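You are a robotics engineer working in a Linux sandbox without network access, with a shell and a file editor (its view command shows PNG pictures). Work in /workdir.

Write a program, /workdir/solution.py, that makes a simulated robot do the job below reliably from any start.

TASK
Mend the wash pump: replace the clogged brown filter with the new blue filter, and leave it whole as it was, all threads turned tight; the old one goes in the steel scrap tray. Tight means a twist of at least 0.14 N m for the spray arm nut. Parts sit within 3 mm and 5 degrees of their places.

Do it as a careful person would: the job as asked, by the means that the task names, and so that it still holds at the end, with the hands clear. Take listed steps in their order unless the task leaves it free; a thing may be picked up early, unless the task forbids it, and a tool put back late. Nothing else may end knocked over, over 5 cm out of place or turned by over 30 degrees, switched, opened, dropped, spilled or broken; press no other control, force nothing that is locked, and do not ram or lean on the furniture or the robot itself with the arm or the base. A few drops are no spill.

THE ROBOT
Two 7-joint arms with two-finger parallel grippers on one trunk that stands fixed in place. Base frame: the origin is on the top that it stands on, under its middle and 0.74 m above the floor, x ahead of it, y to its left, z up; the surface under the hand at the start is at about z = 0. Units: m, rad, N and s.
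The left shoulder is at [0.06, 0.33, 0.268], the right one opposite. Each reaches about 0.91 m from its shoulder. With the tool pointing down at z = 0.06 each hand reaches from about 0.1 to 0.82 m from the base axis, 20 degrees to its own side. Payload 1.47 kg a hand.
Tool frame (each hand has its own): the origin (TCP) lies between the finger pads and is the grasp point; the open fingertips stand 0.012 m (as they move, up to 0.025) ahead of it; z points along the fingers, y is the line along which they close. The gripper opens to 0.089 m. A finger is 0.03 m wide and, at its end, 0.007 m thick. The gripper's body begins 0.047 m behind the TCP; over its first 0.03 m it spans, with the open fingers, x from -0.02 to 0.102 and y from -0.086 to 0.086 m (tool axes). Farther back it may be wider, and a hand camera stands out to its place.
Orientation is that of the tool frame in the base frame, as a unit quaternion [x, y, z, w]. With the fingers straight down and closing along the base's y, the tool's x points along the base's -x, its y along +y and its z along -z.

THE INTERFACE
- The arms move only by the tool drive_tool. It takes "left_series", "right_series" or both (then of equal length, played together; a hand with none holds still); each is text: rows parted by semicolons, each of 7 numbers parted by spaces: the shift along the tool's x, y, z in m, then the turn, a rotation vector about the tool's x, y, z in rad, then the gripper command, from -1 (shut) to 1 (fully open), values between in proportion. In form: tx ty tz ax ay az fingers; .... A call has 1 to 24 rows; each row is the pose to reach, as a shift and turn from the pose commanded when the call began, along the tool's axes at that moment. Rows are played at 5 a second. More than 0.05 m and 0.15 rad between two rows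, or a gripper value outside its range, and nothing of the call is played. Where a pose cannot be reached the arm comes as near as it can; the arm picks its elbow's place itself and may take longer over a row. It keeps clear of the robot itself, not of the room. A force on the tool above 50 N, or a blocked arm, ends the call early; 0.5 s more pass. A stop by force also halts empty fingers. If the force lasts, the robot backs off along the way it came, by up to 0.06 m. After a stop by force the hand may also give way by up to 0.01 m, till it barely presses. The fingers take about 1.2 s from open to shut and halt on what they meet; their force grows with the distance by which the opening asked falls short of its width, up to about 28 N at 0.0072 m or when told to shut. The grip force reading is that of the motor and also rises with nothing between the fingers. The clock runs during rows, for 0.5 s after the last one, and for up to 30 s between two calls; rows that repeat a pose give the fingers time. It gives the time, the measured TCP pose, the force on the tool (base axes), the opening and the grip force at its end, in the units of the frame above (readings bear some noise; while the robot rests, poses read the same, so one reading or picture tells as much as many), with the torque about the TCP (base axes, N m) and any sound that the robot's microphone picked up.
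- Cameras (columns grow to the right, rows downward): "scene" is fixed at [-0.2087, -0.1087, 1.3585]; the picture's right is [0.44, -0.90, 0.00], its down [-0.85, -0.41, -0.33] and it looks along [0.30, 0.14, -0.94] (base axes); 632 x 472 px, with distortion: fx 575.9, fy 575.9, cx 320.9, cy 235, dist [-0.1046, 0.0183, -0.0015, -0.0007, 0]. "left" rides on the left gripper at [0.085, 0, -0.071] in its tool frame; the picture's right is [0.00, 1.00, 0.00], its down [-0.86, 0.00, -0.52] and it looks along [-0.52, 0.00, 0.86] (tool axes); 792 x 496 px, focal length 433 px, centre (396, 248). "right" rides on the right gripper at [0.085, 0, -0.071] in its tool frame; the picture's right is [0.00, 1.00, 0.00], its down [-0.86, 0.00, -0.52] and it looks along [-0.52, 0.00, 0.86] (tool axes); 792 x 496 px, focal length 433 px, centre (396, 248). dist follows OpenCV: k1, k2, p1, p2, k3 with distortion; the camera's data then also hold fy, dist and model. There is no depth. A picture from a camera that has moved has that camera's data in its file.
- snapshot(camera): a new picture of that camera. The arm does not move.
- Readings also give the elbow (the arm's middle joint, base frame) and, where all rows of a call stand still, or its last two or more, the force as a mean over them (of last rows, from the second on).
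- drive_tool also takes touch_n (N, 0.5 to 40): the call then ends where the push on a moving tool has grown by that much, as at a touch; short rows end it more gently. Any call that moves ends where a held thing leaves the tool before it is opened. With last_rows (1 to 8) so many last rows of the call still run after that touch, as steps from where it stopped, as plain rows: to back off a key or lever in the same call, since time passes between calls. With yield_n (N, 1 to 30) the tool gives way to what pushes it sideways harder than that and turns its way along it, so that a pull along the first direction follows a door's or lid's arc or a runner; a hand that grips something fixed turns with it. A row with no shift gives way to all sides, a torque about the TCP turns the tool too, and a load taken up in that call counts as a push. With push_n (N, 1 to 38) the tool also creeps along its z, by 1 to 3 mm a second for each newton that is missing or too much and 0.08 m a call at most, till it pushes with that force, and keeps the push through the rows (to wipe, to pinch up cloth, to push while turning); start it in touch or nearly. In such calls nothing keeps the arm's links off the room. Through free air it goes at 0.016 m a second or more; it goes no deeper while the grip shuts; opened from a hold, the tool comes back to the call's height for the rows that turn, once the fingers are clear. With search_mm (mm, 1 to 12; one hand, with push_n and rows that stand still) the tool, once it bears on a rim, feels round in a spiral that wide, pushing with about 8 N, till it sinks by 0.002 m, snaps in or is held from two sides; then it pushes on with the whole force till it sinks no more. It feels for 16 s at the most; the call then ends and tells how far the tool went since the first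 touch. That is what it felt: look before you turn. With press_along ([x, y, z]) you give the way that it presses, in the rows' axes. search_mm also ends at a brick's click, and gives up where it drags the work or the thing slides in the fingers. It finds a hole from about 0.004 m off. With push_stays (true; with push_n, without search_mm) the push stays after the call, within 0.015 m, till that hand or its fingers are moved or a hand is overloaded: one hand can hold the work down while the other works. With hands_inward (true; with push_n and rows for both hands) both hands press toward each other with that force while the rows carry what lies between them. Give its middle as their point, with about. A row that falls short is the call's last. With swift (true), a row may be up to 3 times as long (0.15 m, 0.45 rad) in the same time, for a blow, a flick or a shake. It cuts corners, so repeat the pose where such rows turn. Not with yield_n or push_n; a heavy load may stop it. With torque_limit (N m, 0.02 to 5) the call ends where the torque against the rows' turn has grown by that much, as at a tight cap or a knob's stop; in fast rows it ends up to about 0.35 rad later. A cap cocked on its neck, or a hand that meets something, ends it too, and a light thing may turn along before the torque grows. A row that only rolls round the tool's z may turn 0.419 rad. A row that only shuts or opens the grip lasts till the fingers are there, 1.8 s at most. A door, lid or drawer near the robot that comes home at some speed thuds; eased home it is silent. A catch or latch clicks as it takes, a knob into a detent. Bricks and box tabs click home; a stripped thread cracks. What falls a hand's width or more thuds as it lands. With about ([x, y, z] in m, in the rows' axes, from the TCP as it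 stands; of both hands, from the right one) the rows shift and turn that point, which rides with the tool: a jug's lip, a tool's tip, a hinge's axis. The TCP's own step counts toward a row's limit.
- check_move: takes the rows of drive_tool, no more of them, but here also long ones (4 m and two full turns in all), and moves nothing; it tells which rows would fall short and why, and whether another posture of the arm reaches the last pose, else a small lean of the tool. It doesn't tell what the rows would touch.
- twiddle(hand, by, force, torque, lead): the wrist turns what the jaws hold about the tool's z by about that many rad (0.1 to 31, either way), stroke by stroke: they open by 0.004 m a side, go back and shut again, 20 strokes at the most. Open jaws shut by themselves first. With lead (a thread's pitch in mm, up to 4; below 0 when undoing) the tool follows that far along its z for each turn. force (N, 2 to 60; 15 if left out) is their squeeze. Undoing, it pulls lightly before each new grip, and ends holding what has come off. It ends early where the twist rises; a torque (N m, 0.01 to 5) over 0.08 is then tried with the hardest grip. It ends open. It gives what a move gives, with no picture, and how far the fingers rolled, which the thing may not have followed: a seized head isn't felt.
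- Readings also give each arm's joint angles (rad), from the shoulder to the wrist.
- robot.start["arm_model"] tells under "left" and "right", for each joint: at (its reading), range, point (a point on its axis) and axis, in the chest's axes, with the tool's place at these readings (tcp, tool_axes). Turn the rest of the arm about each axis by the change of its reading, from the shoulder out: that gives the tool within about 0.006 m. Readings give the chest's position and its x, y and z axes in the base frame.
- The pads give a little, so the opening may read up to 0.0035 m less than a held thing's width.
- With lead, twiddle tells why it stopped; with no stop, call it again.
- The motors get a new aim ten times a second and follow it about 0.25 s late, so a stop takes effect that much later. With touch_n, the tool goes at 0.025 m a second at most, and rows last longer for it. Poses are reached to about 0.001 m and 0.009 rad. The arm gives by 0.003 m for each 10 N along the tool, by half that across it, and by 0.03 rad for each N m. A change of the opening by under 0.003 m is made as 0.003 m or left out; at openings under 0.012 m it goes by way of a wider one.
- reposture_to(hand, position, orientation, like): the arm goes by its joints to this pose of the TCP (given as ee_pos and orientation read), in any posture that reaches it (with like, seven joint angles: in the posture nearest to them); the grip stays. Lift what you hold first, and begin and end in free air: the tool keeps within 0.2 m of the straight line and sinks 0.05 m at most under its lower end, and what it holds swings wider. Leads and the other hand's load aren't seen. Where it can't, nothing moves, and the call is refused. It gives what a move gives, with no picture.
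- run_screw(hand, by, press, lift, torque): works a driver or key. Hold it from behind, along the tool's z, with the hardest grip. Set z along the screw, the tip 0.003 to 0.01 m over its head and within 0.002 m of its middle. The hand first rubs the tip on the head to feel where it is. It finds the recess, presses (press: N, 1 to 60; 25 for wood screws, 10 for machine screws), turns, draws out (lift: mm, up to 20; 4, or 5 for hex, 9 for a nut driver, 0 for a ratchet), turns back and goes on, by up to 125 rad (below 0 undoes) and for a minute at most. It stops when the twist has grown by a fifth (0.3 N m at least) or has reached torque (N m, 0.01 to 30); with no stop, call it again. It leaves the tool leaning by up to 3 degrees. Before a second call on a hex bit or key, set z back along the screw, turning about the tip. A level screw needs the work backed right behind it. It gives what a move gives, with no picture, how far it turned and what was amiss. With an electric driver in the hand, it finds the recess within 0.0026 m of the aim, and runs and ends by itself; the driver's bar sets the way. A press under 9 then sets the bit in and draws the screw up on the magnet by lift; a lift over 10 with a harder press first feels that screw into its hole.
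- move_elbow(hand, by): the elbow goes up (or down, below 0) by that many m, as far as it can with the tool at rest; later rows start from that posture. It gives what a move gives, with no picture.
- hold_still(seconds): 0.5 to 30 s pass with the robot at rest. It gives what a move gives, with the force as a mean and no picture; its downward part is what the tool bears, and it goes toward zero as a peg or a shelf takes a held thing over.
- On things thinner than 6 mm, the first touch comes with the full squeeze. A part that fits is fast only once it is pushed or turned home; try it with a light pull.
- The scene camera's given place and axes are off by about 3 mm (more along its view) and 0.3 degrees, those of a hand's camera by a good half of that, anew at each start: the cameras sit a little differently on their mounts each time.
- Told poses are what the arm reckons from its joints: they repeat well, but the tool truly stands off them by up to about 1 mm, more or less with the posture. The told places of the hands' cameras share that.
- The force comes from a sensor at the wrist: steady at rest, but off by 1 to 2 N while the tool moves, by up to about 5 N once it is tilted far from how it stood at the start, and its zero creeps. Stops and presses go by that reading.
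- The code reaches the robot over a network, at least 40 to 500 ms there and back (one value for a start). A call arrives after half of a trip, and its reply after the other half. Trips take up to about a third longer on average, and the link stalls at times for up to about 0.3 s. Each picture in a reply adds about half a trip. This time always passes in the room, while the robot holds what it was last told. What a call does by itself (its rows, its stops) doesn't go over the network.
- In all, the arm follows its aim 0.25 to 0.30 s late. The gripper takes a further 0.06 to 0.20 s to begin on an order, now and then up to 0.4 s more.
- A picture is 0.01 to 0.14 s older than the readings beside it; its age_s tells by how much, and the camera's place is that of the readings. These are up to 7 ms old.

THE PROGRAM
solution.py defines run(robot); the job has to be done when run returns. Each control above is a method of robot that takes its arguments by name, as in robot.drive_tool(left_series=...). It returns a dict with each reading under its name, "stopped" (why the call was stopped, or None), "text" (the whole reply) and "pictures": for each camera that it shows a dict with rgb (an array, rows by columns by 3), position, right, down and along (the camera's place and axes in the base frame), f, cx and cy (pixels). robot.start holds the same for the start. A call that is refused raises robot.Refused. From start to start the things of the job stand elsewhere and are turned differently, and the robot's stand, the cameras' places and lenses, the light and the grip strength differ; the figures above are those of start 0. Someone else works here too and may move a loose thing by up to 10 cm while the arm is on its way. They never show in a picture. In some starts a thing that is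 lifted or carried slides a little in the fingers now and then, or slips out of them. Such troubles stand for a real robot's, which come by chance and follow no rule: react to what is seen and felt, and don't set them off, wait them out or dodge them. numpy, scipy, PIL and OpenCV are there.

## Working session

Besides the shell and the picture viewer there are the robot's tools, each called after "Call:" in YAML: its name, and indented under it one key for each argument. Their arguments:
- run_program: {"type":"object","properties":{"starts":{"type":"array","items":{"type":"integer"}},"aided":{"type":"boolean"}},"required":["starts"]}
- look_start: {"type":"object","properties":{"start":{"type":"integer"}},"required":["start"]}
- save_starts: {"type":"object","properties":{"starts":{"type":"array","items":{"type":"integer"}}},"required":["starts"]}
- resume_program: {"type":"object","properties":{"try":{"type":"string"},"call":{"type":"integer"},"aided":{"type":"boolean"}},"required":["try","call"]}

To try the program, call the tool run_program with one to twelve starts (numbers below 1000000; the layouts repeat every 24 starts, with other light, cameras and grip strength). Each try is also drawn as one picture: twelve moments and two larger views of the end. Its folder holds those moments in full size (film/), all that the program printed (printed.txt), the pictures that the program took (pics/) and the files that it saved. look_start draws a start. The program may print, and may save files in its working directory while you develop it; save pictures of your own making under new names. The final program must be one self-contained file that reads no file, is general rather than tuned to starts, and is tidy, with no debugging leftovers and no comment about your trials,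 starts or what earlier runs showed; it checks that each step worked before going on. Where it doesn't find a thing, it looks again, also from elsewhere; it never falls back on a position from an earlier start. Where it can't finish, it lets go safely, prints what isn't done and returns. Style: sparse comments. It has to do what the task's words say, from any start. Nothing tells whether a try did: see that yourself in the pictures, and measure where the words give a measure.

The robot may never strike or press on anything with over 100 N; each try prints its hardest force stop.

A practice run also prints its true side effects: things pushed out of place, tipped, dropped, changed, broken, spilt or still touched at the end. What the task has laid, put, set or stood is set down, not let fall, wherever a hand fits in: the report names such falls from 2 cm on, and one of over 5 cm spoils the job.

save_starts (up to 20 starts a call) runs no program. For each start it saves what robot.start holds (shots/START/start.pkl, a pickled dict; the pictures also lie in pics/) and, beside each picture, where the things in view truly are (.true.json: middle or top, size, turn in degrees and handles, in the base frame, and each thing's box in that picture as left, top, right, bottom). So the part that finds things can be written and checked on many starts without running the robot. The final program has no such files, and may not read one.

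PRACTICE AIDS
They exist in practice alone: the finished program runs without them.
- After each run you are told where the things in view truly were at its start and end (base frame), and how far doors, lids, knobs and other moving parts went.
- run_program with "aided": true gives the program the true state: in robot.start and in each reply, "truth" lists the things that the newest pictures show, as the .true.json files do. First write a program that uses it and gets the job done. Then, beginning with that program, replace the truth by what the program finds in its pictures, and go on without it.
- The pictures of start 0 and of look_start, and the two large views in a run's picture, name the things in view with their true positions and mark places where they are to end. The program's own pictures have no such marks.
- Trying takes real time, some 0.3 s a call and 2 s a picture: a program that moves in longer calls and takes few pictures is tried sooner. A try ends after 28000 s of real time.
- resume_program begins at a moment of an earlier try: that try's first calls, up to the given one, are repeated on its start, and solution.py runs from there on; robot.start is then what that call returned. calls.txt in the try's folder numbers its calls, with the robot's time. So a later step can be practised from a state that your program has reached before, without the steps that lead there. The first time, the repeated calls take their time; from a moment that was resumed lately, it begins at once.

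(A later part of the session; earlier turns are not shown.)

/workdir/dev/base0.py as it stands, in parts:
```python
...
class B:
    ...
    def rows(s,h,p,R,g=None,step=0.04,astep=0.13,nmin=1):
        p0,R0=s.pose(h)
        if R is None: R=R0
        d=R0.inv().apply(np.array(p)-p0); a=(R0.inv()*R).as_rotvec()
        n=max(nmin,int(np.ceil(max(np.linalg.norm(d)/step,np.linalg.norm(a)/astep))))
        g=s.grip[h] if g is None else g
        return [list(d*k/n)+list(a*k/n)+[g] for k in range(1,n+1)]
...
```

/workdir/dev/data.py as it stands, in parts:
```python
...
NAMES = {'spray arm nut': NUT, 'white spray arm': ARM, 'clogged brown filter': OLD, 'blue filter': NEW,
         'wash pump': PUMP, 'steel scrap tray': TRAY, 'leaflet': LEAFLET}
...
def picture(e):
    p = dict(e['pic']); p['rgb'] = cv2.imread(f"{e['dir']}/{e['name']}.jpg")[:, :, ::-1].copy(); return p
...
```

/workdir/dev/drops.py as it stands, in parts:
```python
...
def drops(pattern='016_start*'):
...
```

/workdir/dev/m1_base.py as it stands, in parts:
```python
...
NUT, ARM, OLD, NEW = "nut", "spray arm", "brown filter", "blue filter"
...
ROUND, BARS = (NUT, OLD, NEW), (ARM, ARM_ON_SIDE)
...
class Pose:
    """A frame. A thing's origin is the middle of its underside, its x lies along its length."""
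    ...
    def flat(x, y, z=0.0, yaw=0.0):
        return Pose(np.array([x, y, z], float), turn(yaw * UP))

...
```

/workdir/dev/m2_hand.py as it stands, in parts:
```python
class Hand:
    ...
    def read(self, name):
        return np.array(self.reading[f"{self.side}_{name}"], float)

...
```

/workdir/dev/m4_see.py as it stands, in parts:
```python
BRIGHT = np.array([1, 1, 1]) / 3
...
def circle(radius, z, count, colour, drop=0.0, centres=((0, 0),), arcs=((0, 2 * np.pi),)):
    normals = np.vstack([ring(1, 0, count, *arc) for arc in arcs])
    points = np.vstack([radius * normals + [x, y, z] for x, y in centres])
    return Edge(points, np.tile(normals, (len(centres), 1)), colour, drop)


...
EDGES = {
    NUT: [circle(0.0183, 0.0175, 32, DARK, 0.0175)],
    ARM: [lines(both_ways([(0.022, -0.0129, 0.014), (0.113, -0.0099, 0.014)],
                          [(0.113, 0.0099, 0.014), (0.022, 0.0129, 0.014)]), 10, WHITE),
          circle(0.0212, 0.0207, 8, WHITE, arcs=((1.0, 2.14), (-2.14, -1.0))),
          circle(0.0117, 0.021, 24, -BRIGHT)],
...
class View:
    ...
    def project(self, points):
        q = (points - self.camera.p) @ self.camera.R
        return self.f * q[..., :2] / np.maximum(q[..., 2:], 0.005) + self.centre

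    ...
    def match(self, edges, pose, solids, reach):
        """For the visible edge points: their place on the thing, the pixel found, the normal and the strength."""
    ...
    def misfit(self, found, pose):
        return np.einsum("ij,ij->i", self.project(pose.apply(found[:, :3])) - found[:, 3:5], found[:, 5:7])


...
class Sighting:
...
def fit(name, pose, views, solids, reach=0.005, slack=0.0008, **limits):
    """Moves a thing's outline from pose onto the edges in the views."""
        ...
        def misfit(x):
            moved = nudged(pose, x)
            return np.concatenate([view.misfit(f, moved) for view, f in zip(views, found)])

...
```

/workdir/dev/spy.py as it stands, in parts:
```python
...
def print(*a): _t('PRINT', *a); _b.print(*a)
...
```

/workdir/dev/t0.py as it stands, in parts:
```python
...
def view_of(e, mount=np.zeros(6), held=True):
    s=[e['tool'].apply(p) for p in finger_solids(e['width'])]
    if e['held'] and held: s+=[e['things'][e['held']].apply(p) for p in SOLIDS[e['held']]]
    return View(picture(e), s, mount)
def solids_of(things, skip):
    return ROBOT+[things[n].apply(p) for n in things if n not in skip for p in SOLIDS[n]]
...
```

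```bash
cd /workdir/dev; cat m6_job.py
```

```text
class Job:
    STROKE = 2.1     # the wrist turns this far to either side of the radius
    TIGHT = 0.24     # N m, well over what is asked and under what turns the pump on the table

    def __init__(self, robot):
        self.robot = robot
        self.hand, self.idle_hand = Hand(robot, "left"), Hand(robot, "right")
        self.scene = Scene(robot, self.hand, [self.hand.shoulder, self.idle_hand.shoulder])
        self.things = self.scene.things
        self.arm_yaw = 0.0

    # Moving about

    def azimuth(self, pose):
        return self.hand.polar(pose)[1]

    def out_at(self, azimuth, radius, z, roll=0.0, lean=0.0):
        offset = [radius * np.cos(azimuth), radius * np.sin(azimuth), z]
        return Pose.tool(self.hand.shoulder * [1, 1, 0] + offset, azimuth + roll, lean)

    def over(self, pose, z, roll=0.0):
        return Pose.tool(pose.at_height(z).p, self.azimuth(pose) + roll)

    def check_hold(self):
        name = self.scene.held
        if name and self.hand.width < PARTS[name].width - 0.006:
            self.things[name] = self.hand.pose @ self.scene.in_hand
            self.scene.held = None
            self.hand.rest(1.0)
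            raise Trouble(f"the {name} slipped out of the fingers")

    def move(self, waypoints, step=0.03, within=0.0006):
        stopped = self.hand.follow(waypoints, step)
        if not stopped:
            self.hand.settle(waypoints[-1], within)
        self.check_hold()
        if stopped:
            raise Trouble(f"the hand was stopped on its way: {stopped}")

    def feel_to(self, goal, force):
        touched = self.hand.feel_to(goal, force)
        self.check_hold()
        return touched

    def travel(self, goal):
        outline = gripper_outline(max(self.hand.width, self.hand.opening))
        if self.scene.held:
            outline = np.vstack([outline, self.scene.in_hand.apply(part_outline(self.scene.held))])
        routes = plan_routes(self.hand, self.hand.pose, goal, outline, self.scene.terrain())
        route = next((route for route in routes[:5] if self.hand.can_follow(route)), None)
        if route is None:
            raise Trouble("there is no clear way for the hand")
        self.move(route, within=0.002)

    def rise_to(self, z):
        if self.hand.pose.p[2] < z:
            self.move([self.hand.pose.at_height(z)], within=0.01)

    def unwind(self):
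        """Brings the elbow back on top if it has swung far round."""
        if abs(self.hand.read("joint angles")[2]) > 1.2:
            azimuth = self.azimuth(self.hand.pose)
            goal = self.out_at(azimuth, 0.46, 0.37)
            self.travel(goal)
            self.hand.reposture(goal, like=[-azimuth, 0, 0, 1.7, 0, 1.4, 0])

    # Finding things

    def views_from(self, poses):
        views = []
        for pose in poses:
            try:
                self.travel(pose)
            except Trouble:
                continue
            views.append(self.scene.look())
        if not views:
            raise Trouble("the hand can't get to a place to look from")
        return views

    def sweep(self, wide):
        stops = (((-1.0, 0.5), (-0.6, 0.54), (-0.1, 0.5), (0.5, 0.46), (1.3, 0.36)) if wide
                 else ((1.0, 0.32), (0.3, 0.38), (-0.45, 0.38), (-1.1, 0.46)))
        return self.views_from([self.out_at(azimuth, radius, 0.36, lean=-0.35) for azimuth, radius in stops])

    def find_again(self, name):
        """Looks for a thing that isn't where it was: first round its last place, then over the whole table."""
        last = self.things[name]
        radius, azimuth, *_ = self.hand.polar(last)
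        self.rise_to(0.18)
        views = self.views_from([self.out_at(azimuth, np.clip(radius + 0.04, 0.26, 0.55), 0.33, roll)
                                 for roll in (-0.7, 0.7)])
        if self.scene.search(name, views, last):
            return
        for wide in (False, True):
            views += self.sweep(wide)
            if self.scene.search(name, views):
                return
        raise Trouble(f"the {name} is nowhere to be seen")

    def survey(self):
        idle = self.idle_hand
        idle.follow([idle.pose.at_height(0.38), Pose.tool([0.36, -0.2, 0.38], 2.2), Pose.tool([0.34, -0.39, 0.33], 1.1)])
        self.hand.reading = idle.reading
        self.rise_to(0.36)
        views, missing = [], [LEAFLET, PUMP, TRAY, NEW]
        for wide in (False, True):
            if missing:
                views += self.sweep(wide)
                missing = [name for name in missing if not self.scene.search(name, views)]
        if set(missing) - {LEAFLET}:
            raise Trouble(f"not found: {', '.join(missing)}")
        self.study_pump()
        for view in views:
            view.set_mount(self.scene.mount)
        self.scene.mark_bare(views)

    def study_pump(self):
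        """Measures the pump from several sides, and with it how the camera sits on the hand."""
        scene = self.scene
        for name in (OLD, ARM, NUT):
            self.things[name] = self.things[PUMP].at_height(PARTS[name].seat)
        for _ in range(3):
            views = self.views_from([self.over(self.things[PUMP], z, roll)
                                     for z, roll in ((0.26, 0), (0.2, 1.9), (0.2, 0), (0.2, -1.9))])
            scene.calibrate(views)
            if all(scene.confirm(PUMP, [view], keep=False) for view in views) and scene.confirm(PUMP, views):
                break
            self.find_again(PUMP)
        else:
            raise Trouble("the pump can't be measured")
        axis = self.things[PUMP].p[:2]
        guess, = candidates(ARM, PARTS[ARM].seat, views, scene.solids(ARM), axis, axis + 0.001, 1)
        scene.update(ARM, fit(ARM, guess, views, scene.solids(ARM), level=1e-5).pose)
        self.arm_yaw = self.things[ARM].yaw - self.things[PUMP].yaw

    # Taking a part

    def plan_grasp(self, name):
        """The tool's pose in the part's frame: as upright and as near the radius as the surroundings allow."""
        part, pose = PARTS[name], self.things[name]
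        radial = wrap(self.azimuth(pose) - pose.yaw)
        headings = (sorted((0.0, np.pi), key=lambda heading: abs(wrap(heading - radial))) if name == ARM
                    else [radial + roll for roll in (0, 0.5, -0.5, 1, -1, 1.5, -1.5, 2, -2)])
        terrain = self.scene.terrain(name, *((PUMP, *PARTS) if self.scene.on_post(name) else ()))
        outline = gripper_outline(part.width + 0.016)
        for lean in (0, 0.1, -0.1, 0.2, -0.2, 0.3, -0.3, 0.4, -0.4, -0.5):
            for heading in headings:
                grasp = Pose.tool((part.grip + 0.012 * abs(lean)) * UP, heading, lean)
                tool = pose @ grasp
                if self.hand.reaches(tool) and terrain.headroom(tool.apply(outline), 0.005) > 0:
                    return grasp
        raise Trouble(f"the {name} lies where the hand can't take it")

    def still_there(self, name, keep=True):
        """Looks at a part on the way to it, and searches for it if it has gone."""
        scene = self.scene
        views = [scene.look()]
        if scene.on_post(name):
            if name == NUT:
                name = PUMP
            elif keep:
                scene.confirm(PUMP, views)
        if scene.confirm(name, views, keep):
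            return True
        self.find_again(name)
        return False

    def approach(self, name):
        """Brings the open fingers round the part, looking on the way; False if it has been moved meanwhile."""
        grasp = self.plan_grasp(name)
        self.hand.opening = FULL_OPENING
        self.travel(self.things[name] @ grasp.shifted(0.09 * UP))
        if not self.still_there(name):
            return False
        self.hand.opening = PARTS[name].width + 0.016
        self.move([self.things[name] @ grasp.shifted(0.045 * UP)])
        if not self.still_there(name):
            return False
        tool = self.things[name] @ grasp
        self.hand.settle(self.things[name] @ grasp.shifted(0.045 * UP))
        if self.feel_to(tool, 4) and self.hand.error(tool)[0] > 0.004:
            self.find_again(name)
            return False
        return self.still_there(name, keep=False)

    def grip(self, name):
        self.hand.set_opening(0)
        if abs(self.hand.width - PARTS[name].width) > 0.004:
            self.hand.set_opening(PARTS[name].width + 0.016)
            raise Trouble(f"the fingers didn't close on the {name}")

    def take(self, name):
        scene, hand = self.scene, self.hand
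        self.unwind()
        if not any(self.approach(name) for _ in range(4)):
            raise Trouble(f"the {name} can't be got at")
        self.grip(name)
        on_post = scene.on_post(name)
        if name == NUT and on_post:
            self.unscrew()
        in_hand = hand.pose.inverse() @ self.things[name]
        scene.held, scene.in_hand = name, in_hand.shifted([0, -in_hand.p[1], 0])
        rise = STUD_TOP + 0.015 - self.things[name].p[2] if on_post else 0.03
        if self.feel_to(hand.pose.shifted(rise * UP), 9):
            self.let_go()
            raise Trouble(f"the {name} doesn't come free")
        if name == NUT and on_post:
            hand.raise_elbow()
        scene.look()

    # Setting a part down

    def parking_place(self, name):
        """A free, well seen place on the table near the pump, with room for the hand."""
        grip = self.scene.in_hand
        tool = Pose(-grip.R.T @ grip.p, grip.R.T)
        footprint = part_outline(name)
        outline = np.vstack([tool.apply(gripper_outline(PARTS[name].width + 0.025)) + 0.003 * UP, footprint + 0.002 * UP])
        cells = self.scene.cells[self.scene.bare]
        offset = cells[:, :2] - self.hand.shoulder[:2]
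        radius, azimuth = np.hypot(*offset.T), np.arctan2(offset[:, 1], offset[:, 0])
        distance = np.linalg.norm(cells - self.things[PUMP].p, axis=1)
        terrain, places = self.scene.terrain(), []
        for yaw in np.arange(24) * np.pi / 12:
            spin, roll = Pose.flat(0, 0, 0, yaw), abs(wrap(yaw + tool.yaw - azimuth))
            usable = (radius > 0.24) & (radius < 0.55) & (roll < 1.9) & (offset[:, 0] > 0.05)
            points = cells[usable][:, None] + spin.apply(outline)
            crowding = sum(terrain.headroom(points, margin) < 0 for margin in (0.03, 0.045))
            unseen = 1 - self.scene.bare_share(points[:, -len(footprint):])
            cost = (distance + 0.08 * roll + 1.5 * np.maximum(0.3 - radius, 0))[usable] + 0.06 * crowding + 2 * unseen
            cost[(terrain.headroom(points, 0.018) < 0) | (unseen > 0.3)] = np.inf
            if np.isfinite(cost).any():
                places.append((cost.min(), spin.shifted(cells[usable][cost.argmin()])))
        if not places:
            raise Trouble(f"there is no free place for the {name}")
        return min(places, key=lambda place: place[0])[1]

    def place_on(self, name, base):
        """Where the held part is to rest in the tray or on the pump, turned so that the hand gets there."""
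        pose = self.things[base].at_height(TRAY_FLOOR if base == TRAY else PARTS[name].seat)
        tool = self.scene.in_hand.inverse()
        radial = self.azimuth(pose) - (pose @ tool).yaw
        for yaw in (self.arm_yaw, self.arm_yaw + np.pi) if name == ARM else radial + np.array([0, 0.8, -0.8, 1.6, -1.6]):
            place = pose @ Pose.flat(0, 0, 0, yaw)
            if self.hand.reaches(place @ tool):
                return place
        return None

    def tool_at(self, place):
        return place @ self.scene.in_hand.inverse()

    def height_of_held(self):
        return (self.hand.pose @ self.scene.in_hand).p[2]

    def lower(self, place):
        """Lowers the held part until it bears; gives how far that is above its place."""
        self.feel_to(self.hand.pose.at_height(self.tool_at(place).p[2] - 0.005), 4)
        return self.height_of_held() - place.p[2]

    def let_go(self):
        name = self.scene.held
        resting = self.hand.pose @ self.scene.in_hand
        self.things[name], self.scene.held = Pose.flat(*resting.p, resting.yaw), None
        self.hand.set_opening(PARTS[name].width + 0.016)
        self.move([self.hand.pose.shifted(0.08 * UP)], within=0.005)

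    def park(self, name):
        place = self.parking_place(name)
        self.travel(self.tool_at(place).shifted(0.025 * UP))
        self.scene.look()
        self.move([self.tool_at(place).shifted(0.025 * UP)], within=0.002)
        if self.lower(place) > 0.008 and self.lower(place) > 0.008:
            self.scene.bare &= np.linalg.norm(self.scene.cells - place.p, axis=2) > 0.05
            raise Trouble(f"something is in the way under the {name}")
        self.let_go()
        self.things[name] = self.things[name].at_height(0.0)
        if not self.scene.confirm(name, [self.scene.look()]):
            self.find_again(name)

    def bring_over(self, name, base, z):
        """Holds the part at height z right over its place on the base, and gives that place."""
        for _ in range(4):
            place = self.place_on(name, base)
            if place is None or (name == NUT and self.scene.in_hand.inverse().tilt < np.pi - 0.05):
                self.park(name)
                raise Trouble(f"the {name} has to be gripped anew")
            self.travel(self.tool_at(place.at_height(z)))
            if not self.scene.confirm(base, [self.scene.look()]):
                self.find_again(base)
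                continue
            place = self.place_on(name, base) or place
            self.move([self.tool_at(place.at_height(z))], within=0.0004)
            return place
        raise Trouble(f"the {base} can't be made out")

    def scrap(self, name):
        place = self.bring_over(name, TRAY, TRAY_RIM + 0.02)
        if self.lower(place) > 0.008 and self.lower(place) > 0.008:
            raise Trouble(f"the {name} doesn't go down into the tray")
        self.let_go()
        if not self.scene.confirm(name, [self.scene.look()], rise=0.003):
            self.find_again(name)
        if not self.scene.in_tray(name):
            raise Trouble(f"the {name} isn't in the tray")

    def thread_on(self, name, depth, tolerance):
        """Lowers the held part over the post until its underside is at the given height."""
        place = self.bring_over(name, PUMP, STUD_TOP + 0.014).at_height(depth)
        for attempt in range(4):
            if self.lower(place) < tolerance:
                return
            self.scene.look()
            if self.height_of_held() - depth < tolerance:
                return
            if attempt % 2:
                self.hand.feel_for_hole()
                self.check_hold()
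        self.feel_to(self.tool_at(place.at_height(STUD_TOP + 0.014)), 9)
        raise Trouble(f"the {name} doesn't go over the post")

    def seat(self, name):
        self.thread_on(name, PARTS[name].seat, 0.003)
        self.let_go()
        if not self.is_seated(name, [self.scene.look()], rise=0.004):
            raise Trouble(f"the {name} doesn't sit right")

    def is_seated(self, name, views, **limits):
        if not (self.scene.confirm(PUMP, views) and self.scene.confirm(name, views, **limits)):
            return False
        place = self.things[PUMP].inverse() @ self.things[name]
        askew = abs(wrap(2 * (place.yaw - self.arm_yaw))) / 2 if name == ARM else 0.0
        return np.hypot(*place.p[:2]) < 0.0028 and abs(place.p[2] - PARTS[name].seat) < 0.003 and askew < 0.06

    # The nut

    def regrip(self, roll):
        """Opens, turns the wrist back, centres it on the stud and grips the nut again."""
        hand = self.hand
        hand.set_opening(0.052)
        hand.roll(hand.polar(hand.pose)[2] - roll)
        self.scene.confirm(PUMP, [self.scene.look()])
        hand.settle(self.over(self.things[PUMP], self.things[NUT].p[2] + PARTS[NUT].grip, roll))
        self.grip(NUT)

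    def turn_nut(self, angle, **options):
        """Turns the gripped nut, inwards if the angle is positive, and follows its thread."""
        before = self.hand.polar(self.hand.pose)[2]
        stopped = self.hand.roll(angle, angle / (2 * np.pi) * PITCH, **options)
        turned = before - self.hand.polar(self.hand.pose)[2]
        height = self.things[NUT].p[2] - turned / (2 * np.pi) * PITCH
        self.things[NUT] = self.things[NUT].at_height(np.clip(height, PARTS[NUT].seat, STUD_TOP))
        return stopped

    def unscrew(self):
        hand = self.hand
        for _ in range(20):
            self.turn_nut(hand.polar(hand.pose)[2] - self.STROKE)
            if not hand.feel_to(hand.pose.shifted(0.004 * UP), 4, 0.002):
                self.things[NUT] = self.things[PUMP].at_height(hand.pose.p[2] - PARTS[NUT].grip)
                return
            self.regrip(-self.STROKE)
        raise Trouble("the nut doesn't come off")

    def draw_tight(self):
        """Turns on in small steps; whether the twist rose to that of a tight nut."""
        twists = [0.0]
        for _ in range(12):
            self.hand.roll(0.04)
            twists.append(self.hand.read("wrist_torque")[2])
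            if np.mean(twists[-2:]) > self.TIGHT:
                return True
        return False

    def screw_on(self, name):
        hand, seat = self.hand, PARTS[name].seat
        self.thread_on(name, STUD_TOP - 0.003, 0.002)
        self.things[name], self.scene.held = self.things[PUMP].at_height(STUD_TOP - 0.003), None
        for _ in range(20):
            if self.turn_nut(hand.polar(hand.pose)[2] + self.STROKE, torque_limit=0.15) and self.draw_tight():
                break
            self.regrip(self.STROKE)
        else:
            raise Trouble("the nut doesn't get tight")
        hand.set_opening(0.06)
        self.move([hand.pose.shifted(0.08 * UP)], within=0.005)
        if self.things[name].p[2] > seat + 0.002:
            raise Trouble("the nut went tight before it was down")

    # The job

    def transfer(self, name, deliver, attempts=6):
        for attempts_left in reversed(range(attempts)):
            try:
                if self.scene.held != name:
                    self.take(name)
                return deliver(name)
            except Trouble as trouble:
                if not attempts_left:
                    raise
                print(f"Trying again: {trouble}.")
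                if self.scene.held != name:
                    self.hand.set_opening(max(self.hand.opening, 0.06))
                    self.find_again(name)

    def inspect(self):
        scene = self.scene
        views = self.views_from([self.over(self.things[TRAY], 0.2)])
        if not (scene.confirm(OLD, views, rise=0.003) and scene.in_tray(OLD)):
            self.find_again(TRAY)
            self.find_again(OLD)
            if not scene.in_tray(OLD):
                self.transfer(OLD, self.scrap)
        views = self.views_from([self.over(self.things[PUMP], 0.23, roll) for roll in (-0.6, 0.6)])
        self.things[NEW] = self.things[PUMP].at_height(PARTS[NEW].seat)
        if not self.is_seated(NEW, views):
            raise Trouble("the blue filter isn't seen in its place")
        arm = fit(ARM, self.things[ARM], views, scene.solids(ARM), level=1e-5)
        if abs(wrap(2 * (arm.pose.yaw - self.things[PUMP].yaw - self.arm_yaw))) / 2 > np.radians(5):
            raise Trouble("the spray arm has turned")

    def withdraw(self):
        """Sets down what is held and takes the open hand up."""
        hand = self.hand
        with suppress(Trouble, self.robot.Refused):
            if self.scene.held:
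                self.park(self.scene.held)
        with suppress(Trouble, self.robot.Refused):
            if self.scene.held:
                hand.feel_to(hand.pose.at_height(0.02), 4)
            hand.set_opening(max(hand.opening, 0.06))
            hand.follow([hand.pose.at_height(max(hand.pose.p[2], 0.3))])

    def steps(self):
        return [
            ("find the pump, the tray and the blue filter", self.survey),
            ("take the nut off", lambda: self.transfer(NUT, self.park)),
            ("take the spray arm off", lambda: self.transfer(ARM, self.park)),
            ("put the brown filter in the tray", lambda: self.transfer(OLD, self.scrap)),
            ("fit the blue filter", lambda: self.transfer(NEW, self.seat)),
            ("refit the spray arm", lambda: self.transfer(ARM, self.seat)),
            ("screw the nut tight", lambda: self.transfer(NUT, self.screw_on)),
            ("check the result", self.inspect),
        ]


def run(robot):
    job = Job(robot)
    steps = job.steps()
    try:
        while steps:
            steps[0][1]()
            steps.pop(0)
        print("The pump has its new filter, the nut is tight and the old filter is in the tray.")
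    except (Trouble, robot.Refused) as trouble:
        print(f"Stopped: {trouble}. Not done: {'; '.join(title for title, _ in steps)}.")
    job.withdraw()
```

```bash
cd /workdir/dev; cat spy.py drop1.py data.py drops.py t8.py kin.py; ls ../runs | tail -50; ls ..
```

```text
# ---- development logging only ----
import json as _json, builtins as _b, time as _time, traceback as _tb, inspect as _insp
_NAMES = {'spray arm nut': NUT, 'white spray arm': ARM, 'clogged brown filter': OLD, 'blue filter': NEW, 'wash pump': PUMP, 'steel scrap tray': TRAY, 'leaflet': LEAFLET}
_S = dict(clock=0, truth={}, log=[], n=0, job=None)
def _t(*a): open('trace.txt', 'a').write('%4d %6.1f ' % (_S['n'], _S['clock']) + ' '.join(str(x) for x in a) + '\n')
def print(*a): _t('PRINT', *a); _b.print(*a)
def _where():
    return '>'.join(f.function for f in _insp.stack(0)[::-1] if f.function in vars(Job) and f.function not in ('transfer', 'move', 'feel_to'))
class _Spy:
    def __init__(s, r): s.r = r; s.start = r.start; s.Refused = r.Refused
    def __getattr__(s, k):
        def call(**kw):
            _S['n'] += 1
            r = getattr(s.r, k)(**kw)
            if 'left_ee_pos' in r:
                _S['clock'] = r['clock']
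                open('calls2.txt', 'a').write(f"{_S['n']} {k} {_where()} t={r['clock']} {r['left_ee_pos']} q={r['left_joint angles']} F={r['left_ft_force']} T={r['left_wrist_torque']} w={r['left_gripper_width']} {(r['stopped'] or '')[:90]} {[l for l in r['text'].split(chr(10)) if 'sound' in l or 'heard' in l]}\n")
            elif k == 'check_move' and 'fall short' in r['text']: _t('check_move', r['text'][:200].replace('\n', ' '))
            if k == 'snapshot':
                j = _S['job']; pic = r['pictures'][kw['camera']]; name = 'd%03d_%s' % (len(_S['log']), _where().replace('>', '-'))
                for t in r.get('truth', []):
                    n = _NAMES.get(t['name'])
                    if n:
                        p = Pose.flat(t['centre'][0], t['centre'][1], t['foot_top_z'][0], np.radians(t['yaw']))
                        _S['truth'][n] = (p @ Pose.flat(-0.009, 0, 0) if n == PUMP else p, t['tilt'])
                cv2.imwrite(name + '.jpg', pic['rgb'][:, :, ::-1], [1, 97])
                _S['log'].append(dict(name=name, cam='left', held=j.scene.held, truth=r.get('truth', []), tcp=j.hand.pose.p.tolist(), R=j.hand.pose.R.tolist(), width=j.hand.width, mount=j.scene.mount.tolist(),
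                                      believed={n: [p.p.tolist(), p.R.tolist()] for n, p in j.things.items()}, pic={a: np.asarray(v).tolist() for a, v in pic.items() if a != 'rgb'}))
                _json.dump(_S['log'], open('log.json', 'w'))
                _t('look', name)
            return r
        return call
def _err(n, p):
    if n not in _S['truth']: return p.p.round(4)
    q, tilt = _S['truth'][n]
    return f'{p.p.round(4)} err {((p.p - q.p) * 1000).round(1)} yaw {np.degrees(wrap(2 * (p.yaw - q.yaw))) / 2 * (n not in (NUT, OLD, NEW)):.1f} tilt {np.degrees(p.tilt):.1f}/{tilt}'
def _wrap(cls, name, after):
    f = getattr(cls, name)
    def g(self, *a, **k):
        r = f(self, *a, **k); after(self, r, *a, **k); return r
    setattr(cls, name, g)
_wrap(Scene, 'believes', lambda s, r, n, si, v: _t('   ', 'yes' if r else 'NO ', n, 'sup %.2f seen %.2f doubt %.2f' % (si.support, si.seen, si.doubt * 1000), _err(n, si.pose)))
_wrap(Scene, 'measure_grip', lambda s, r, v: _t('    grip', s.held, (s.in_hand.p * 1000).round(1), _err(s.held, s.hand.pose @ s.in_hand)))
_wrap(Scene, 'calibrate', lambda s, r, v: _t('mount', (s.mount * 1000).round(1)))
_wrap(Job, 'lower', lambda s, r, p: _t('lower', s.scene.held, round(r * 1000, 1), s.hand.read('ft_force')))
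_wrap(Job, 'parking_place', lambda s, r, n: _t('parking', n, r.p, round(np.degrees(r.yaw))))
_wrap(Job, 'turn_nut', lambda s, r, *a, **k: _t('turn', round(a[0], 2), s.things[NUT].p[2].round(4), s.hand.read('ft_force'), s.hand.read('wrist_torque'), (r or '')[:70]))
_wrap(Job, 'draw_tight', lambda s, r: _t('tight', r, s.hand.read('wrist_torque')))
_wrap(Hand, 'feel_for_hole', lambda s, r: print('hole search'))
_wrap(Hand, 'reposture', lambda s, r, *a, **k: print('unwound'))
_wrap(Job, 'find_again', lambda s, r, n: print('found again', n, _err(n, s.things[n])))
_wrap(Job, '__init__', lambda s, r, robot: _S.update(job=s))
_run = run
def run(robot):
    np.set_printoptions(suppress=True, precision=4)
    _run(_Spy(robot))


# ---- development: deliberate drops, to collect pictures of landings ----
_rng = np.random.default_rng()
def _drop(job, goal, lo=0.015, hi=0.15):
    hand, scene = job.hand, job.scene
    outline = np.vstack([gripper_outline(hand.width), scene.in_hand.apply(part_outline(scene.held))])
    route = plan_routes(hand, hand.pose, goal, outline, scene.terrain())[0]
    d = _rng.uniform(lo, hi)
    k = int(np.argmin([abs(apart(p, job.things[PUMP]) - d) for p in route]))
    k = max(k, 1)
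    if k > 4: hand.follow(route[:k - 3]); route = route[k - 3:]; k = 3
    poses, last = [], hand.pose
    for w in route[:k + 2]:
        shift, spin = w.p - last.p, rotvec(last.R.T @ w.R)
        n = int(max(1, np.ceil(max(np.linalg.norm(shift) / 0.03, np.linalg.norm(spin) / 0.13))))
        poses += [Pose(last.p + shift * i / n, last.R @ turn(spin * i / n)) for i in range(1, n + 1)]; last = w
    rows = hand.rows_to(poses[:24])
    f = 2 * (hand.width + 0.012) / FULL_OPENING - 1
    text = ";".join(" ".join(f"{v:.5f}" for v in (*row, f if i >= len(rows) - 3 else -1)) for i, row in enumerate(rows))
    hand.reading = job.robot.drive_tool(left_series=text)
    hand.rest(1.0)
    name = scene.held
    job.things[name] = hand.pose @ scene.in_hand; scene.held = None
    hand.set_opening(0.0887)
    return name
def run(robot):
    np.set_printoptions(suppress=True, precision=4)
    job = Job(_Spy(robot)); job.survey()
    for name in (NUT, ARM, OLD, NEW):
        try:
            job.take(name)
            if name in (NUT, ARM): goal = job.tool_at(job.parking_place(name)).shifted(0.025 * UP)
            elif name == OLD: goal = job.tool_at(job.place_on(name, TRAY).at_height(TRAY_RIM + 0.02))
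            else: goal = job.tool_at(job.place_on(name, PUMP).at_height(STUD_TOP + 0.014))
            _drop(job, goal, *((0.03, 0.25) if name == OLD else (0.03, 0.15)))
            last = job.things[name]
            radius, azimuth, *_ = job.hand.polar(last)
            job.rise_to(0.22)
            _t('DROPPED', name, len(_S['log']))
            job.views_from([job.out_at(azimuth, np.clip(radius + 0.04, 0.26, 0.55), 0.33, roll) for roll in (-0.7, 0.7)])
            q, tilt = _S['truth'][name]
            job.views_from([job.over(q, 0.2, roll) for roll in (1.6, 0, -1.6)])
            _b.print(name, q.p.round(3), 'tilt', tilt)
            job.things[name] = q.shifted(0.03 * UP * (tilt > 5))
        except Trouble as t:
            _b.print(name, t)
            if job.scene.held: job.withdraw()
import json, glob, cv2, numpy as np
exec(open('/workdir/dev/m1_base.py').read())
NAMES = {'spray arm nut': NUT, 'white spray arm': ARM, 'clogged brown filter': OLD, 'blue filter': NEW,
         'wash pump': PUMP, 'steel scrap tray': TRAY, 'leaflet': LEAFLET}
def true_poses(truth):
    out = {}
    for t in truth:
        n = NAMES.get(t['name'])
        if not n: continue
        p = Pose.flat(t['centre'][0], t['centre'][1], t['foot_top_z'][0], np.radians(t['yaw']))
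        if n == PUMP: p = p @ Pose.flat(-0.009, 0, 0)
        out[n] = p
    return out
def run_log(d):
    log = json.load(open(d + '/log.json')); known = {}
    for e in log:
        known = {**known, **true_poses(e['truth'])}
        e['things'] = known; e['dir'] = d; e['tag'] = e['name'][5:]
        e['tool'] = Pose(np.array(e['tcp']), np.array(e['R']))
    return log
def picture(e):
    p = dict(e['pic']); p['rgb'] = cv2.imread(f"{e['dir']}/{e['name']}.jpg")[:, :, ::-1].copy(); return p
RUNS = sorted(glob.glob('/workdir/runs/012_start*')) + sorted(glob.glob('/workdir/runs/011_start*'))
import glob,json
def drops(pattern='016_start*'):
    out=[]
    for d in sorted(glob.glob('/workdir/runs/'+pattern)):
        L=run_log(d)
        for l in open(d+'/trace.txt'):
            if 'DROPPED' in l:
                w=l.split('DROPPED ')[1].strip().rsplit(' ',1); i=int(w[1])
                es=[e for e in L[i:i+5] if e['tag']=='views_from']
                if len(es)>=2: out.append((d,w[0],es))
    return out
exec(open('t0.py').read()); exec(open('drops.py').read())
import sys
np.set_printoptions(precision=1)
D=drops(sys.argv[2] if len(sys.argv)>2 else '016_start*')
def centre(s): return s.pose.apply(np.array([0,0,PARTS[s.name].height/2]))
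def tips(name):
    if name in BARS: return [np.array([0,a,0]) for a in (0,-.25,.25)]
    if name in (OLD,NEW): return [np.zeros(3),*ring(.35,0,6),*ring(.75,0,8)]
    return [np.zeros(3)]
for d,name,es in D:
    if name!=sys.argv[1]: continue
    t0=time.time()
    T=dict(es[-1]['things']); tr=[t for e in es for t in e['truth'] if NAMES.get(t['name'])==name][-1]
    B={n:Pose(np.array(p),np.array(R)) for n,(p,R) in es[0]['believed'].items()}
    near=B[name]; so=solids_of(B,[name]); V=[view_of(e,np.array(e['mount'])) for e in es]
    S=[]
    for lie in {name,OTHER_LIE.get(name,name)}:
        for z in (0,.025,.05,.075):
            for g in candidates(lie,z,V[:2],so,near.p[:2]-.16,near.p[:2]+.16,3):
                for tip in tips(lie):
                    S.append(fit(lie,g@Pose(np.zeros(3),turn(tip)),V[:2],so,.012,.0015,rise=.02,tilt=1e-5 if name==NUT else .2))
    S=[s for s in S if s.seen>.55]
    S.sort(key=lambda s:-s.merit); b=S[0]
    err=lambda s:np.linalg.norm(centre(s)-tr['centre'])*1000
    false=[s for s in S if err(s)>10 or s.name!=b.name][:1]
    line=f"{d[-2:]} true z{tr['centre'][2]} t{tr['tilt']:3d} | {b.name[:7]:7s} e{err(b):5.1f} t{np.degrees(b.pose.tilt):3.0f} s{b.support:.2f} n{b.seen:.1f} | next "+''.join(f'{s.name[:7]} s{s.support:.2f} n{s.seen:.1f} e{err(s):.0f}' for s in false)
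    if len(V)>2:
        c=fit(b.name,b.pose,V[2:],so,.006,.001,rise=.02,tilt=1e-5 if name==NUT else .2)
        line+=f" | close e{err(c):.1f} t{np.degrees(c.pose.tilt):.0f} s{c.support:.2f} n{c.seen:.1f}"
    print(line,'%.1fs'%(time.time()-t0))
import numpy as np, pickle
from scipy.spatial.transform import Rotation as Rot
from scipy.optimize import least_squares
class Kin:
    def __init__(s,start,h):
        m=start['arm_model'][h]; c=np.array(start['chest position'])
        s.at=np.array(m['at']); s.rng=np.array(m['range']); s.pt=np.array(m['point'])+c; s.ax=np.array(m['axis'])
        s.ax/=np.linalg.norm(s.ax,axis=1)[:,None]
        s.tcp=np.array(m['tcp'])+c; s.R=np.array(m['tool_axes']).T
    def fk(s,q,all=False):
        R=np.eye(3); t=np.zeros(3); pts=[]
        for i in range(7):
            pts.append(R@s.pt[i]+t)
            Ri=Rot.from_rotvec(s.ax[i]*(q[i]-s.at[i])).as_matrix()
            t=t+R@(s.pt[i]-Ri@s.pt[i]); R=R@Ri
        if all: return R@s.tcp+t,R@s.R,np.array(pts)
        return R@s.tcp+t,R@s.R
    def ik(s,p,R,q0,w=1e-3):
        def f(q):
            pp,RR=s.fk(q)
            return np.r_[pp-p,0.3*Rot.from_matrix(RR@R.T).as_rotvec(),w*(q-q0),0.01*q[2]]
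        r=least_squares(f,np.clip(q0,s.rng[:,0]+1e-3,s.rng[:,1]-1e-3),bounds=(s.rng[:,0],s.rng[:,1]))
        return r.x,np.linalg.norm(r.fun[:6])
def down(yaw, tilt=0.0):
    return (Rot.from_euler('z', yaw) * Rot.from_quat([0,1,0,0]) * Rot.from_euler('y', tilt))
if __name__=='__main__':
    np.set_printoptions(precision=3,suppress=True)
    d=pickle.load(open('../shots/0/start.pkl','rb'))
    k=Kin(d,'left')
    print(k.fk(np.zeros(7),True))
    print(k.fk(np.array([-0.744, -0.332, 0.255, 2.85, 0.141, 0.62, 2.524])))
    for r in (0.12,0.14,0.17,0.21,0.25,0.3,0.4):
        for z in (0.015,0.06,0.11,0.2,0.3):
            q,e=k.ik(np.array([0.06+r,0.33,z]),down(-1.57).as_matrix(),np.array([0,-0.3,0,2.8,0,0.6,0.]))
            print(r,z,q,round(e,4),k.fk(q,True)[2][3])
    for s in range(24):
        d=pickle.load(open(f'../shots/{s}/start.pkl','rb')); print(s,d['left_joint angles'],d['right_joint angles'],d['left_orientation'],d['right_orientation'])
011_start16
011_start22
011_start8
012_start1
012_start10
012_start11
012_start12
012_start13
012_start2
012_start3
012_start4
012_start5
012_start6
012_start7
012_start9
013_start9
014_start11
014_start14
014_start15
014_start17
014_start18
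014_start19
014_start20
014_start21
014_start23
014_start5
014_start7
014_start8
015_start24
015_start25
015_start26
015_start27
015_start28
015_start30
015_start33
015_start34
015_start36
015_start37
015_start40
015_start46
016_start48
016_start49
016_start50
016_start51
016_start52
016_start53
016_start54
016_start55
016_start56
016_start57
dev
pics
runs
shots
solution.py
start0
```

```bash
cd /workdir; cp dev/keep/v1_final.py solution.py; tail -5 solution.py; grep -c truth solution.py; cat dev/t0.py
```

```text
            steps.pop(0)
        print("The pump has its new filter, the nut is tight and the old filter is in the tray.")
    except (Trouble, robot.Refused) as trouble:
        print(f"Stopped: {trouble}. Not done: {'; '.join(title for title, _ in steps)}.")
    job.withdraw()
0
exec(open('/workdir/dev/data.py').read())
for m in ('m3_plan','m4_see'): exec(open(f'/workdir/dev/{m}.py').read())
import time
np.set_printoptions(suppress=True, precision=1, linewidth=200)
ROBOT=[cylinder(0.05,0,0.28)+[0.06,y,0] for y in (.33,-.33)]+[cylinder(0.064,0,0.015)+[0.06,y,0] for y in (.33,-.33)]+[box((-.04,.08),(-.045,.045),(0,.16))]
def view_of(e, mount=np.zeros(6), held=True):
    s=[e['tool'].apply(p) for p in finger_solids(e['width'])]
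    if e['held'] and held: s+=[e['things'][e['held']].apply(p) for p in SOLIDS[e['held']]]
    return View(picture(e), s, mount)
def solids_of(things, skip):
    return ROBOT+[things[n].apply(p) for n in things if n not in skip for p in SOLIDS[n]]
def overlay(e, v, name, pose, solids, im=None, reach=0.002):
    if im is None:
        im=picture(e)['rgb'][:,:,::-1].copy()
        m=v.clear(solids,pose.p[2]+EDGES[name][0].points[0,2]); cs,_=cv2.findContours(m.astype(np.uint8),cv2.RETR_LIST,cv2.CHAIN_APPROX_SIMPLE); cv2.drawContours(im,cs,-1,(255,255,0),1)
    f=v.match(EDGES[name],pose,solids,reach); r=v.misfit(f,pose)
    for row,u,rr in zip(f,v.project(pose.apply(f[:,:3])),r):
        cv2.circle(im,tuple(int(a) for a in u.round()),1,(0,255,0) if row[7]>.5 and abs(rr)<2 else (0,0,255),-1)
    return im
```

Call:
run_program:
  starts: [100,101]

```text
start 100: the program ran to its end; ended at 432 s after 330 calls; force stops 0; side effects: none; picture: runs/017_start100/film.png
truly, at the start (base frame, m): blue filter middle [0.151, 0.542, 0.015], turned 107.0 degrees; white spray arm middle [0.17, 0.15, 0.087], turned -90.0 degrees; spray arm nut middle [0.17, 0.15, 0.11], turned -90.0 degrees; clogged brown filter middle [0.17, 0.15, 0.061], turned -90.0 degrees; pump scrap top [0.2, -0.16, 0.004], turned -90.0 degrees; leaflet middle [0.475, 0.251, 0.133], turned -73.0 degrees; wash pump middle [0.17, 0.141, 0.057], turned -90.0 degrees; steel scrap tray middle [0.2, -0.16, 0.011], turned -90.0 degrees
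truly, at the end (base frame, m): blue filter middle [0.17, 0.15, 0.061], turned -18.0 degrees; white spray arm middle [0.17, 0.149, 0.087], turned -90.0 degrees; spray arm nut middle [0.17, 0.15, 0.11], turned -74.0 degrees; clogged brown filter middle [0.2, -0.16, 0.019], turned -106.0 degrees; pump scrap top [0.2, -0.16, 0.004], turned -90.0 degrees; wash pump middle [0.17, 0.141, 0.057], turned -90.0 degrees; leaflet middle [0.475, 0.251, 0.133], turned -73.0 degrees; steel scrap tray middle [0.2, -0.16, 0.011], turned -90.0 degrees
The pump has its new filter, the nut is tight and the old filter is in the tray.

start 101: the program ran to its end; ended at 517 s after 327 calls; force stops 0; side effects: none; picture: runs/017_start101/film.png
truly, at the start (base frame, m): blue filter middle [0.226, 0.411, 0.015], turned -23.0 degrees; white spray arm middle [0.17, 0.15, 0.087], turned -90.0 degrees; spray arm nut middle [0.17, 0.15, 0.11], turned -90.0 degrees; clogged brown filter middle [0.17, 0.15, 0.061], turned -90.0 degrees; pump scrap top [0.2, -0.16, 0.004], turned -90.0 degrees; leaflet middle [0.517, 0.105, 0.133], turned -85.0 degrees; wash pump middle [0.17, 0.141, 0.057], turned -90.0 degrees; steel scrap tray middle [0.2, -0.16, 0.011], turned -90.0 degrees
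truly, at the end (base frame, m): blue filter middle [0.17, 0.149, 0.061], turned -108.0 degrees; white spray arm middle [0.17, 0.149, 0.087], turned -90.0 degrees; spray arm nut middle [0.17, 0.15, 0.11], turned -90.0 degrees; clogged brown filter middle [0.2, -0.161, 0.019], turned -105.0 degrees; pump scrap top [0.2, -0.16, 0.004], turned -90.0 degrees; wash pump middle [0.17, 0.141, 0.057], turned -90.0 degrees; leaflet middle [0.517, 0.105, 0.133], turned -85.0 degrees; steel scrap tray middle [0.2, -0.16, 0.011], turned -90.0 degrees
The pump has its new filter, the nut is tight and the old filter is in the tray.
```

```bash
cd /workdir/dev; cat > t9.py <<'Q'
exec(open('t0.py').read()); exec(open('drops.py').read())
import sys
D=drops(); rows=[]
for d,name,es in D:
    if name!=sys.argv[1]: continue
    tr=[t for e in es for t in e['truth'] if NAMES.get(t['name'])==name][-1]
    row=[]
    for e in (es+es[-1:]*5)[:5]:
        v=view_of(e,np.array(e['mount'])); u=v.project(np.array(tr['centre'])); dist=np.linalg.norm(v.camera.p-tr['centre'])
        h=int(float(sys.argv[2])*v.f/dist)
        im=cv2.getRectSubPix(picture(e)['rgb'][:,:,::-1].copy(),(2*h,2*h),tuple(map(float,u)))
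        im=cv2.resize(im,(150,150),interpolation=cv2.INTER_CUBIC); row.append(im)
    cv2.putText(row[0],f"{d[-2:]} t{tr['tilt']}",(2,14),0,.45,(0,0,255),1)
    rows.append(np.hstack(row))
while len(rows)%2: rows.append(rows[0]*0)
n=len(rows)//2
cv2.imwrite('/workdir/pics/m.png',np.hstack([np.vstack(rows[:n]),np.vstack(rows[n:])]))
Q
python t9.py nut 0.04
```

```text
(no output)
```

View /workdir/pics/m.png

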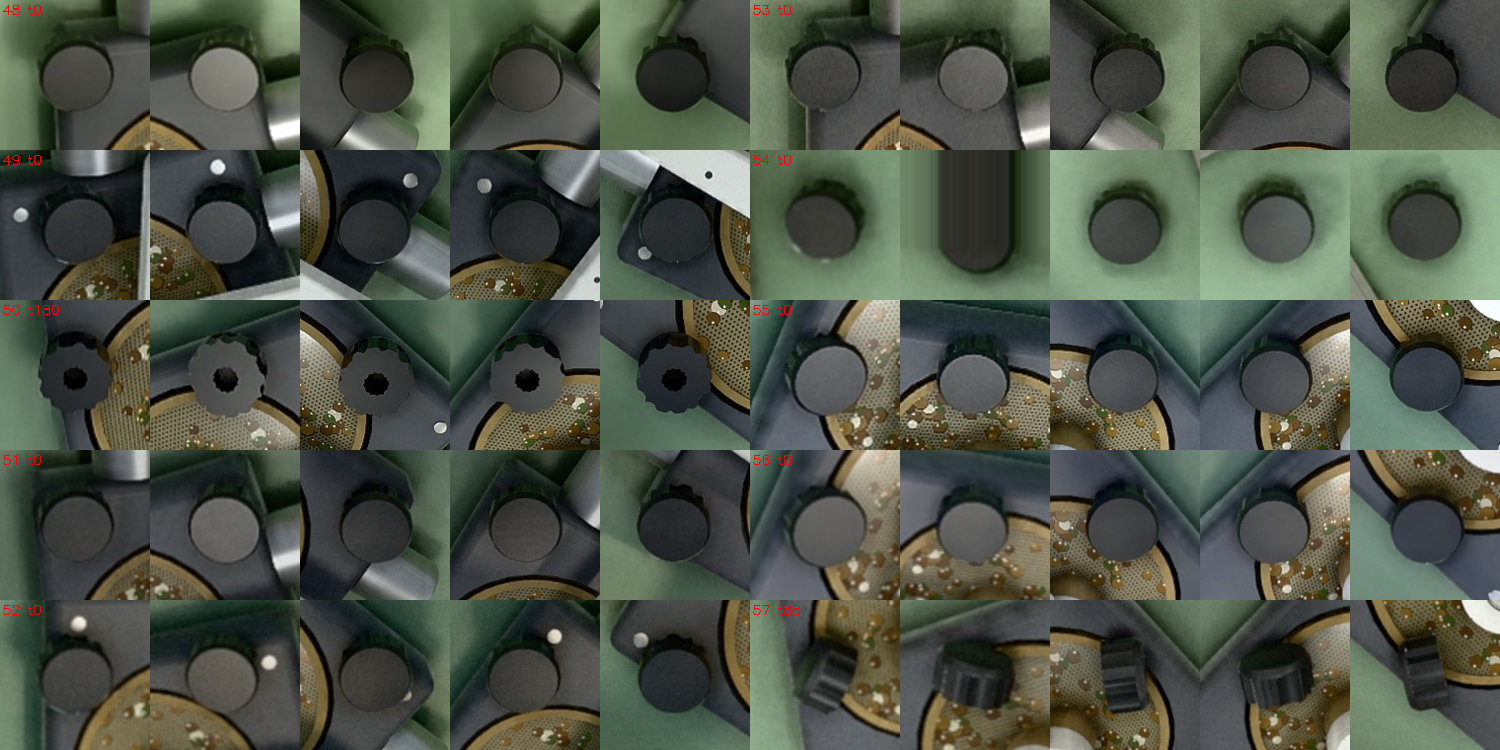

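```bash
cd /workdir/dev; cat > t10.py <<'Q'
exec(open('t0.py').read()); exec(open('drops.py').read())
D=[x for x in drops() if x[1]==NUT]
np.set_printoptions(precision=2)
for d,name,es in D:
    tr=[t for e in es for t in e['truth'] if NAMES.get(t['name'])==name][-1]
    if tr['tilt']>5 and tr['tilt']<170: continue
    pose=Pose.flat(*tr['centre'][:2],tr['centre'][2]-.01)
    B={n:Pose(np.array(p),np.array(R)) for n,(p,R) in es[0]['believed'].items()}
    so=solids_of(B,[name]); V=[view_of(e,np.array(e['mount'])) for e in es]
    out=[]
    for r in (.0165,.017,.0175,.018):
        EDGES['x']=[circle(r,.02,32,BRIGHT)]; ROUND=(NUT,'x')
        a=fit('x',pose,V[:2],so,.003,.001); b=fit('x',pose,V[2:],so,.003,.0008)
        f=np.vstack([np.c_[v.misfit(m,b.pose),m[:,7]] for v in V[2:] for m in [v.match(EDGES['x'],b.pose,so,.002)]])
        out.append(f'{a.support:.2f}/{b.support:.2f} m{np.median(f[f[:,1]>.5,0]):.1f}')
    a=fit(NUT,pose,V[:2],so,.003,.001); b2=fit(NUT,pose,V[2:],so,.003,.0008)
    print(d[-2:],tr['tilt'],out,f'outer {a.support:.2f}/{b2.support:.2f}',(b.pose.p-pose.p)*1000,(b2.pose.p-pose.p)*1000)
Q
python t10.py
```

```text
48 0 ['0.87/0.55 m-0.9', '0.86/0.65 m-0.1', '0.81/0.66 m0.8', '0.69/0.41 m0.4'] outer 0.46/0.80 [ 1.34 -1.03  0.  ] [-0.2 -0.8 -0. ]
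49 0 ['0.76/0.59 m-1.3', '0.83/0.80 m-0.5', '0.80/0.83 m0.2', '0.75/0.63 m0.9'] outer 0.50/0.53 [-1.05  1.17 -0.  ] [ 0.07  0.68 -0.  ]
50 180 ['0.38/0.21 m-0.4', '0.42/0.26 m-0.8', '0.49/0.31 m-1.3', '0.53/0.37 m-1.1'] outer 0.74/0.58 [-0.42 -1.   -0.  ] [-0.73 -1.33  0.  ]
51 0 ['0.86/0.65 m-1.2', '0.86/0.74 m-0.3', '0.87/0.75 m0.7', '0.80/0.48 m0.8'] outer 0.49/0.69 [ 1.08 -1.01 -0.  ] [-0.41 -0.37  0.  ]
52 0 ['0.82/0.49 m-1.7', '0.85/0.66 m-0.6', '0.84/0.67 m0.2', '0.79/0.49 m1.1'] outer 0.62/0.72 [0.31 0.77 0.  ] [0.2  0.44 0.  ]
53 0 ['0.78/0.59 m-1.1', '0.82/0.73 m-0.4', '0.80/0.65 m0.5', '0.68/0.48 m1.9'] outer 0.57/0.81 [ 1.23 -0.63  0.  ] [ 0.69 -0.98 -0.  ]
54 0 ['0.54/0.48 m-0.7', '0.53/0.58 m-0.3', '0.53/0.55 m0.3', '0.47/0.43 m0.9'] outer 0.84/0.84 [-1.2  -0.67  0.  ] [-0.63 -1.26 -0.  ]
55 0 ['0.82/0.63 m-1.1', '0.82/0.75 m-0.5', '0.81/0.70 m0.2', '0.62/0.56 m0.7'] outer 0.66/0.71 [-1.73  0.71  0.  ] [-1.25  0.45 -0.  ]
56 0 ['0.73/0.51 m-1.3', '0.72/0.74 m-0.7', '0.72/0.69 m0.2', '0.57/0.59 m1.5'] outer 0.75/0.67 [-0.62  0.71  0.  ] [-0.58  1.39 -0.  ]
```

```bash
cd /workdir/dev; python t9.py "spray arm" 0.13; python - <<'Q'
import cv2
im=cv2.imread('/workdir/pics/m.png'); print(im.shape)
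Q
ls ../runs/015_start26 | head -60; grep -n "PRINT" ../runs/01[45]_start*/trace.txt | grep -i "slipped" 
```

```text
(750, 1500, 3)
calls.txt
calls2.txt
d000_survey-sweep-views_from.jpg
d001_survey-sweep-views_from.jpg
d002_survey-sweep-views_from.jpg
d003_survey-sweep-views_from.jpg
d004_survey-study_pump-views_from.jpg
d005_survey-study_pump-views_from.jpg
d006_survey-study_pump-views_from.jpg
d007_survey-study_pump-views_from.jpg
d008_take-approach-still_there.jpg
d009_take-approach-still_there.jpg
d010_take-approach-still_there.jpg
d011_take-unscrew-regrip.jpg
d012_take-unscrew-regrip.jpg
d013_take-unscrew-regrip.jpg
d014_take-unscrew-regrip.jpg
d015_take-unscrew-regrip.jpg
d016_take-unscrew-regrip.jpg
d017_take-unscrew-regrip.jpg
d018_take-unscrew-regrip.jpg
d019_take-unscrew-regrip.jpg
d020_take.jpg
d021_park.jpg
d022_park.jpg
d023_take-approach-still_there.jpg
d024_take-approach-still_there.jpg
d025_take-approach-still_there.jpg
d026_take.jpg
d027_park.jpg
d028_park.jpg
d029_take-approach-still_there.jpg
d030_take-approach-still_there.jpg
d031_take-approach-still_there.jpg
d032_take.jpg
d033_scrap-bring_over.jpg
d034_scrap.jpg
d035_take-approach-still_there.jpg
d036_take-approach-still_there.jpg
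d037_take-approach-still_there.jpg
d038_take.jpg
d039_seat-thread_on-bring_over.jpg
d040_seat.jpg
d041_take-approach-still_there.jpg
d042_take-approach-still_there.jpg
d043_take-approach-still_there.jpg
d044_take.jpg
d045_find_again-views_from.jpg
d046_find_again-views_from.jpg
d047_find_again-sweep-views_from.jpg
d048_find_again-sweep-views_from.jpg
d049_find_again-sweep-views_from.jpg
d050_find_again-sweep-views_from.jpg
d051_find_again-sweep-views_from.jpg
d052_find_again-sweep-views_from.jpg
d053_find_again-sweep-views_from.jpg
d054_find_again-sweep-views_from.jpg
d055_find_again-sweep-views_from.jpg
film
film.png
../runs/014_start19/trace.txt:140: 196  280.0 PRINT Trying again: the spray arm slipped out of the fingers.
../runs/015_start25/trace.txt:74: 135  246.9 PRINT Trying again: the spray arm slipped out of the fingers.
../runs/015_start26/trace.txt:117: 205  307.6 PRINT Trying again: the spray arm slipped out of the fingers.
../runs/015_start28/trace.txt:103: 184  253.0 PRINT Trying again: the blue filter slipped out of the fingers.
../runs/015_start37/trace.txt:73: 138  200.7 PRINT Trying again: the spray arm slipped out of the fingers.
../runs/015_start37/trace.txt:134: 234  323.1 PRINT Trying again: the spray arm slipped out of the fingers.
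```

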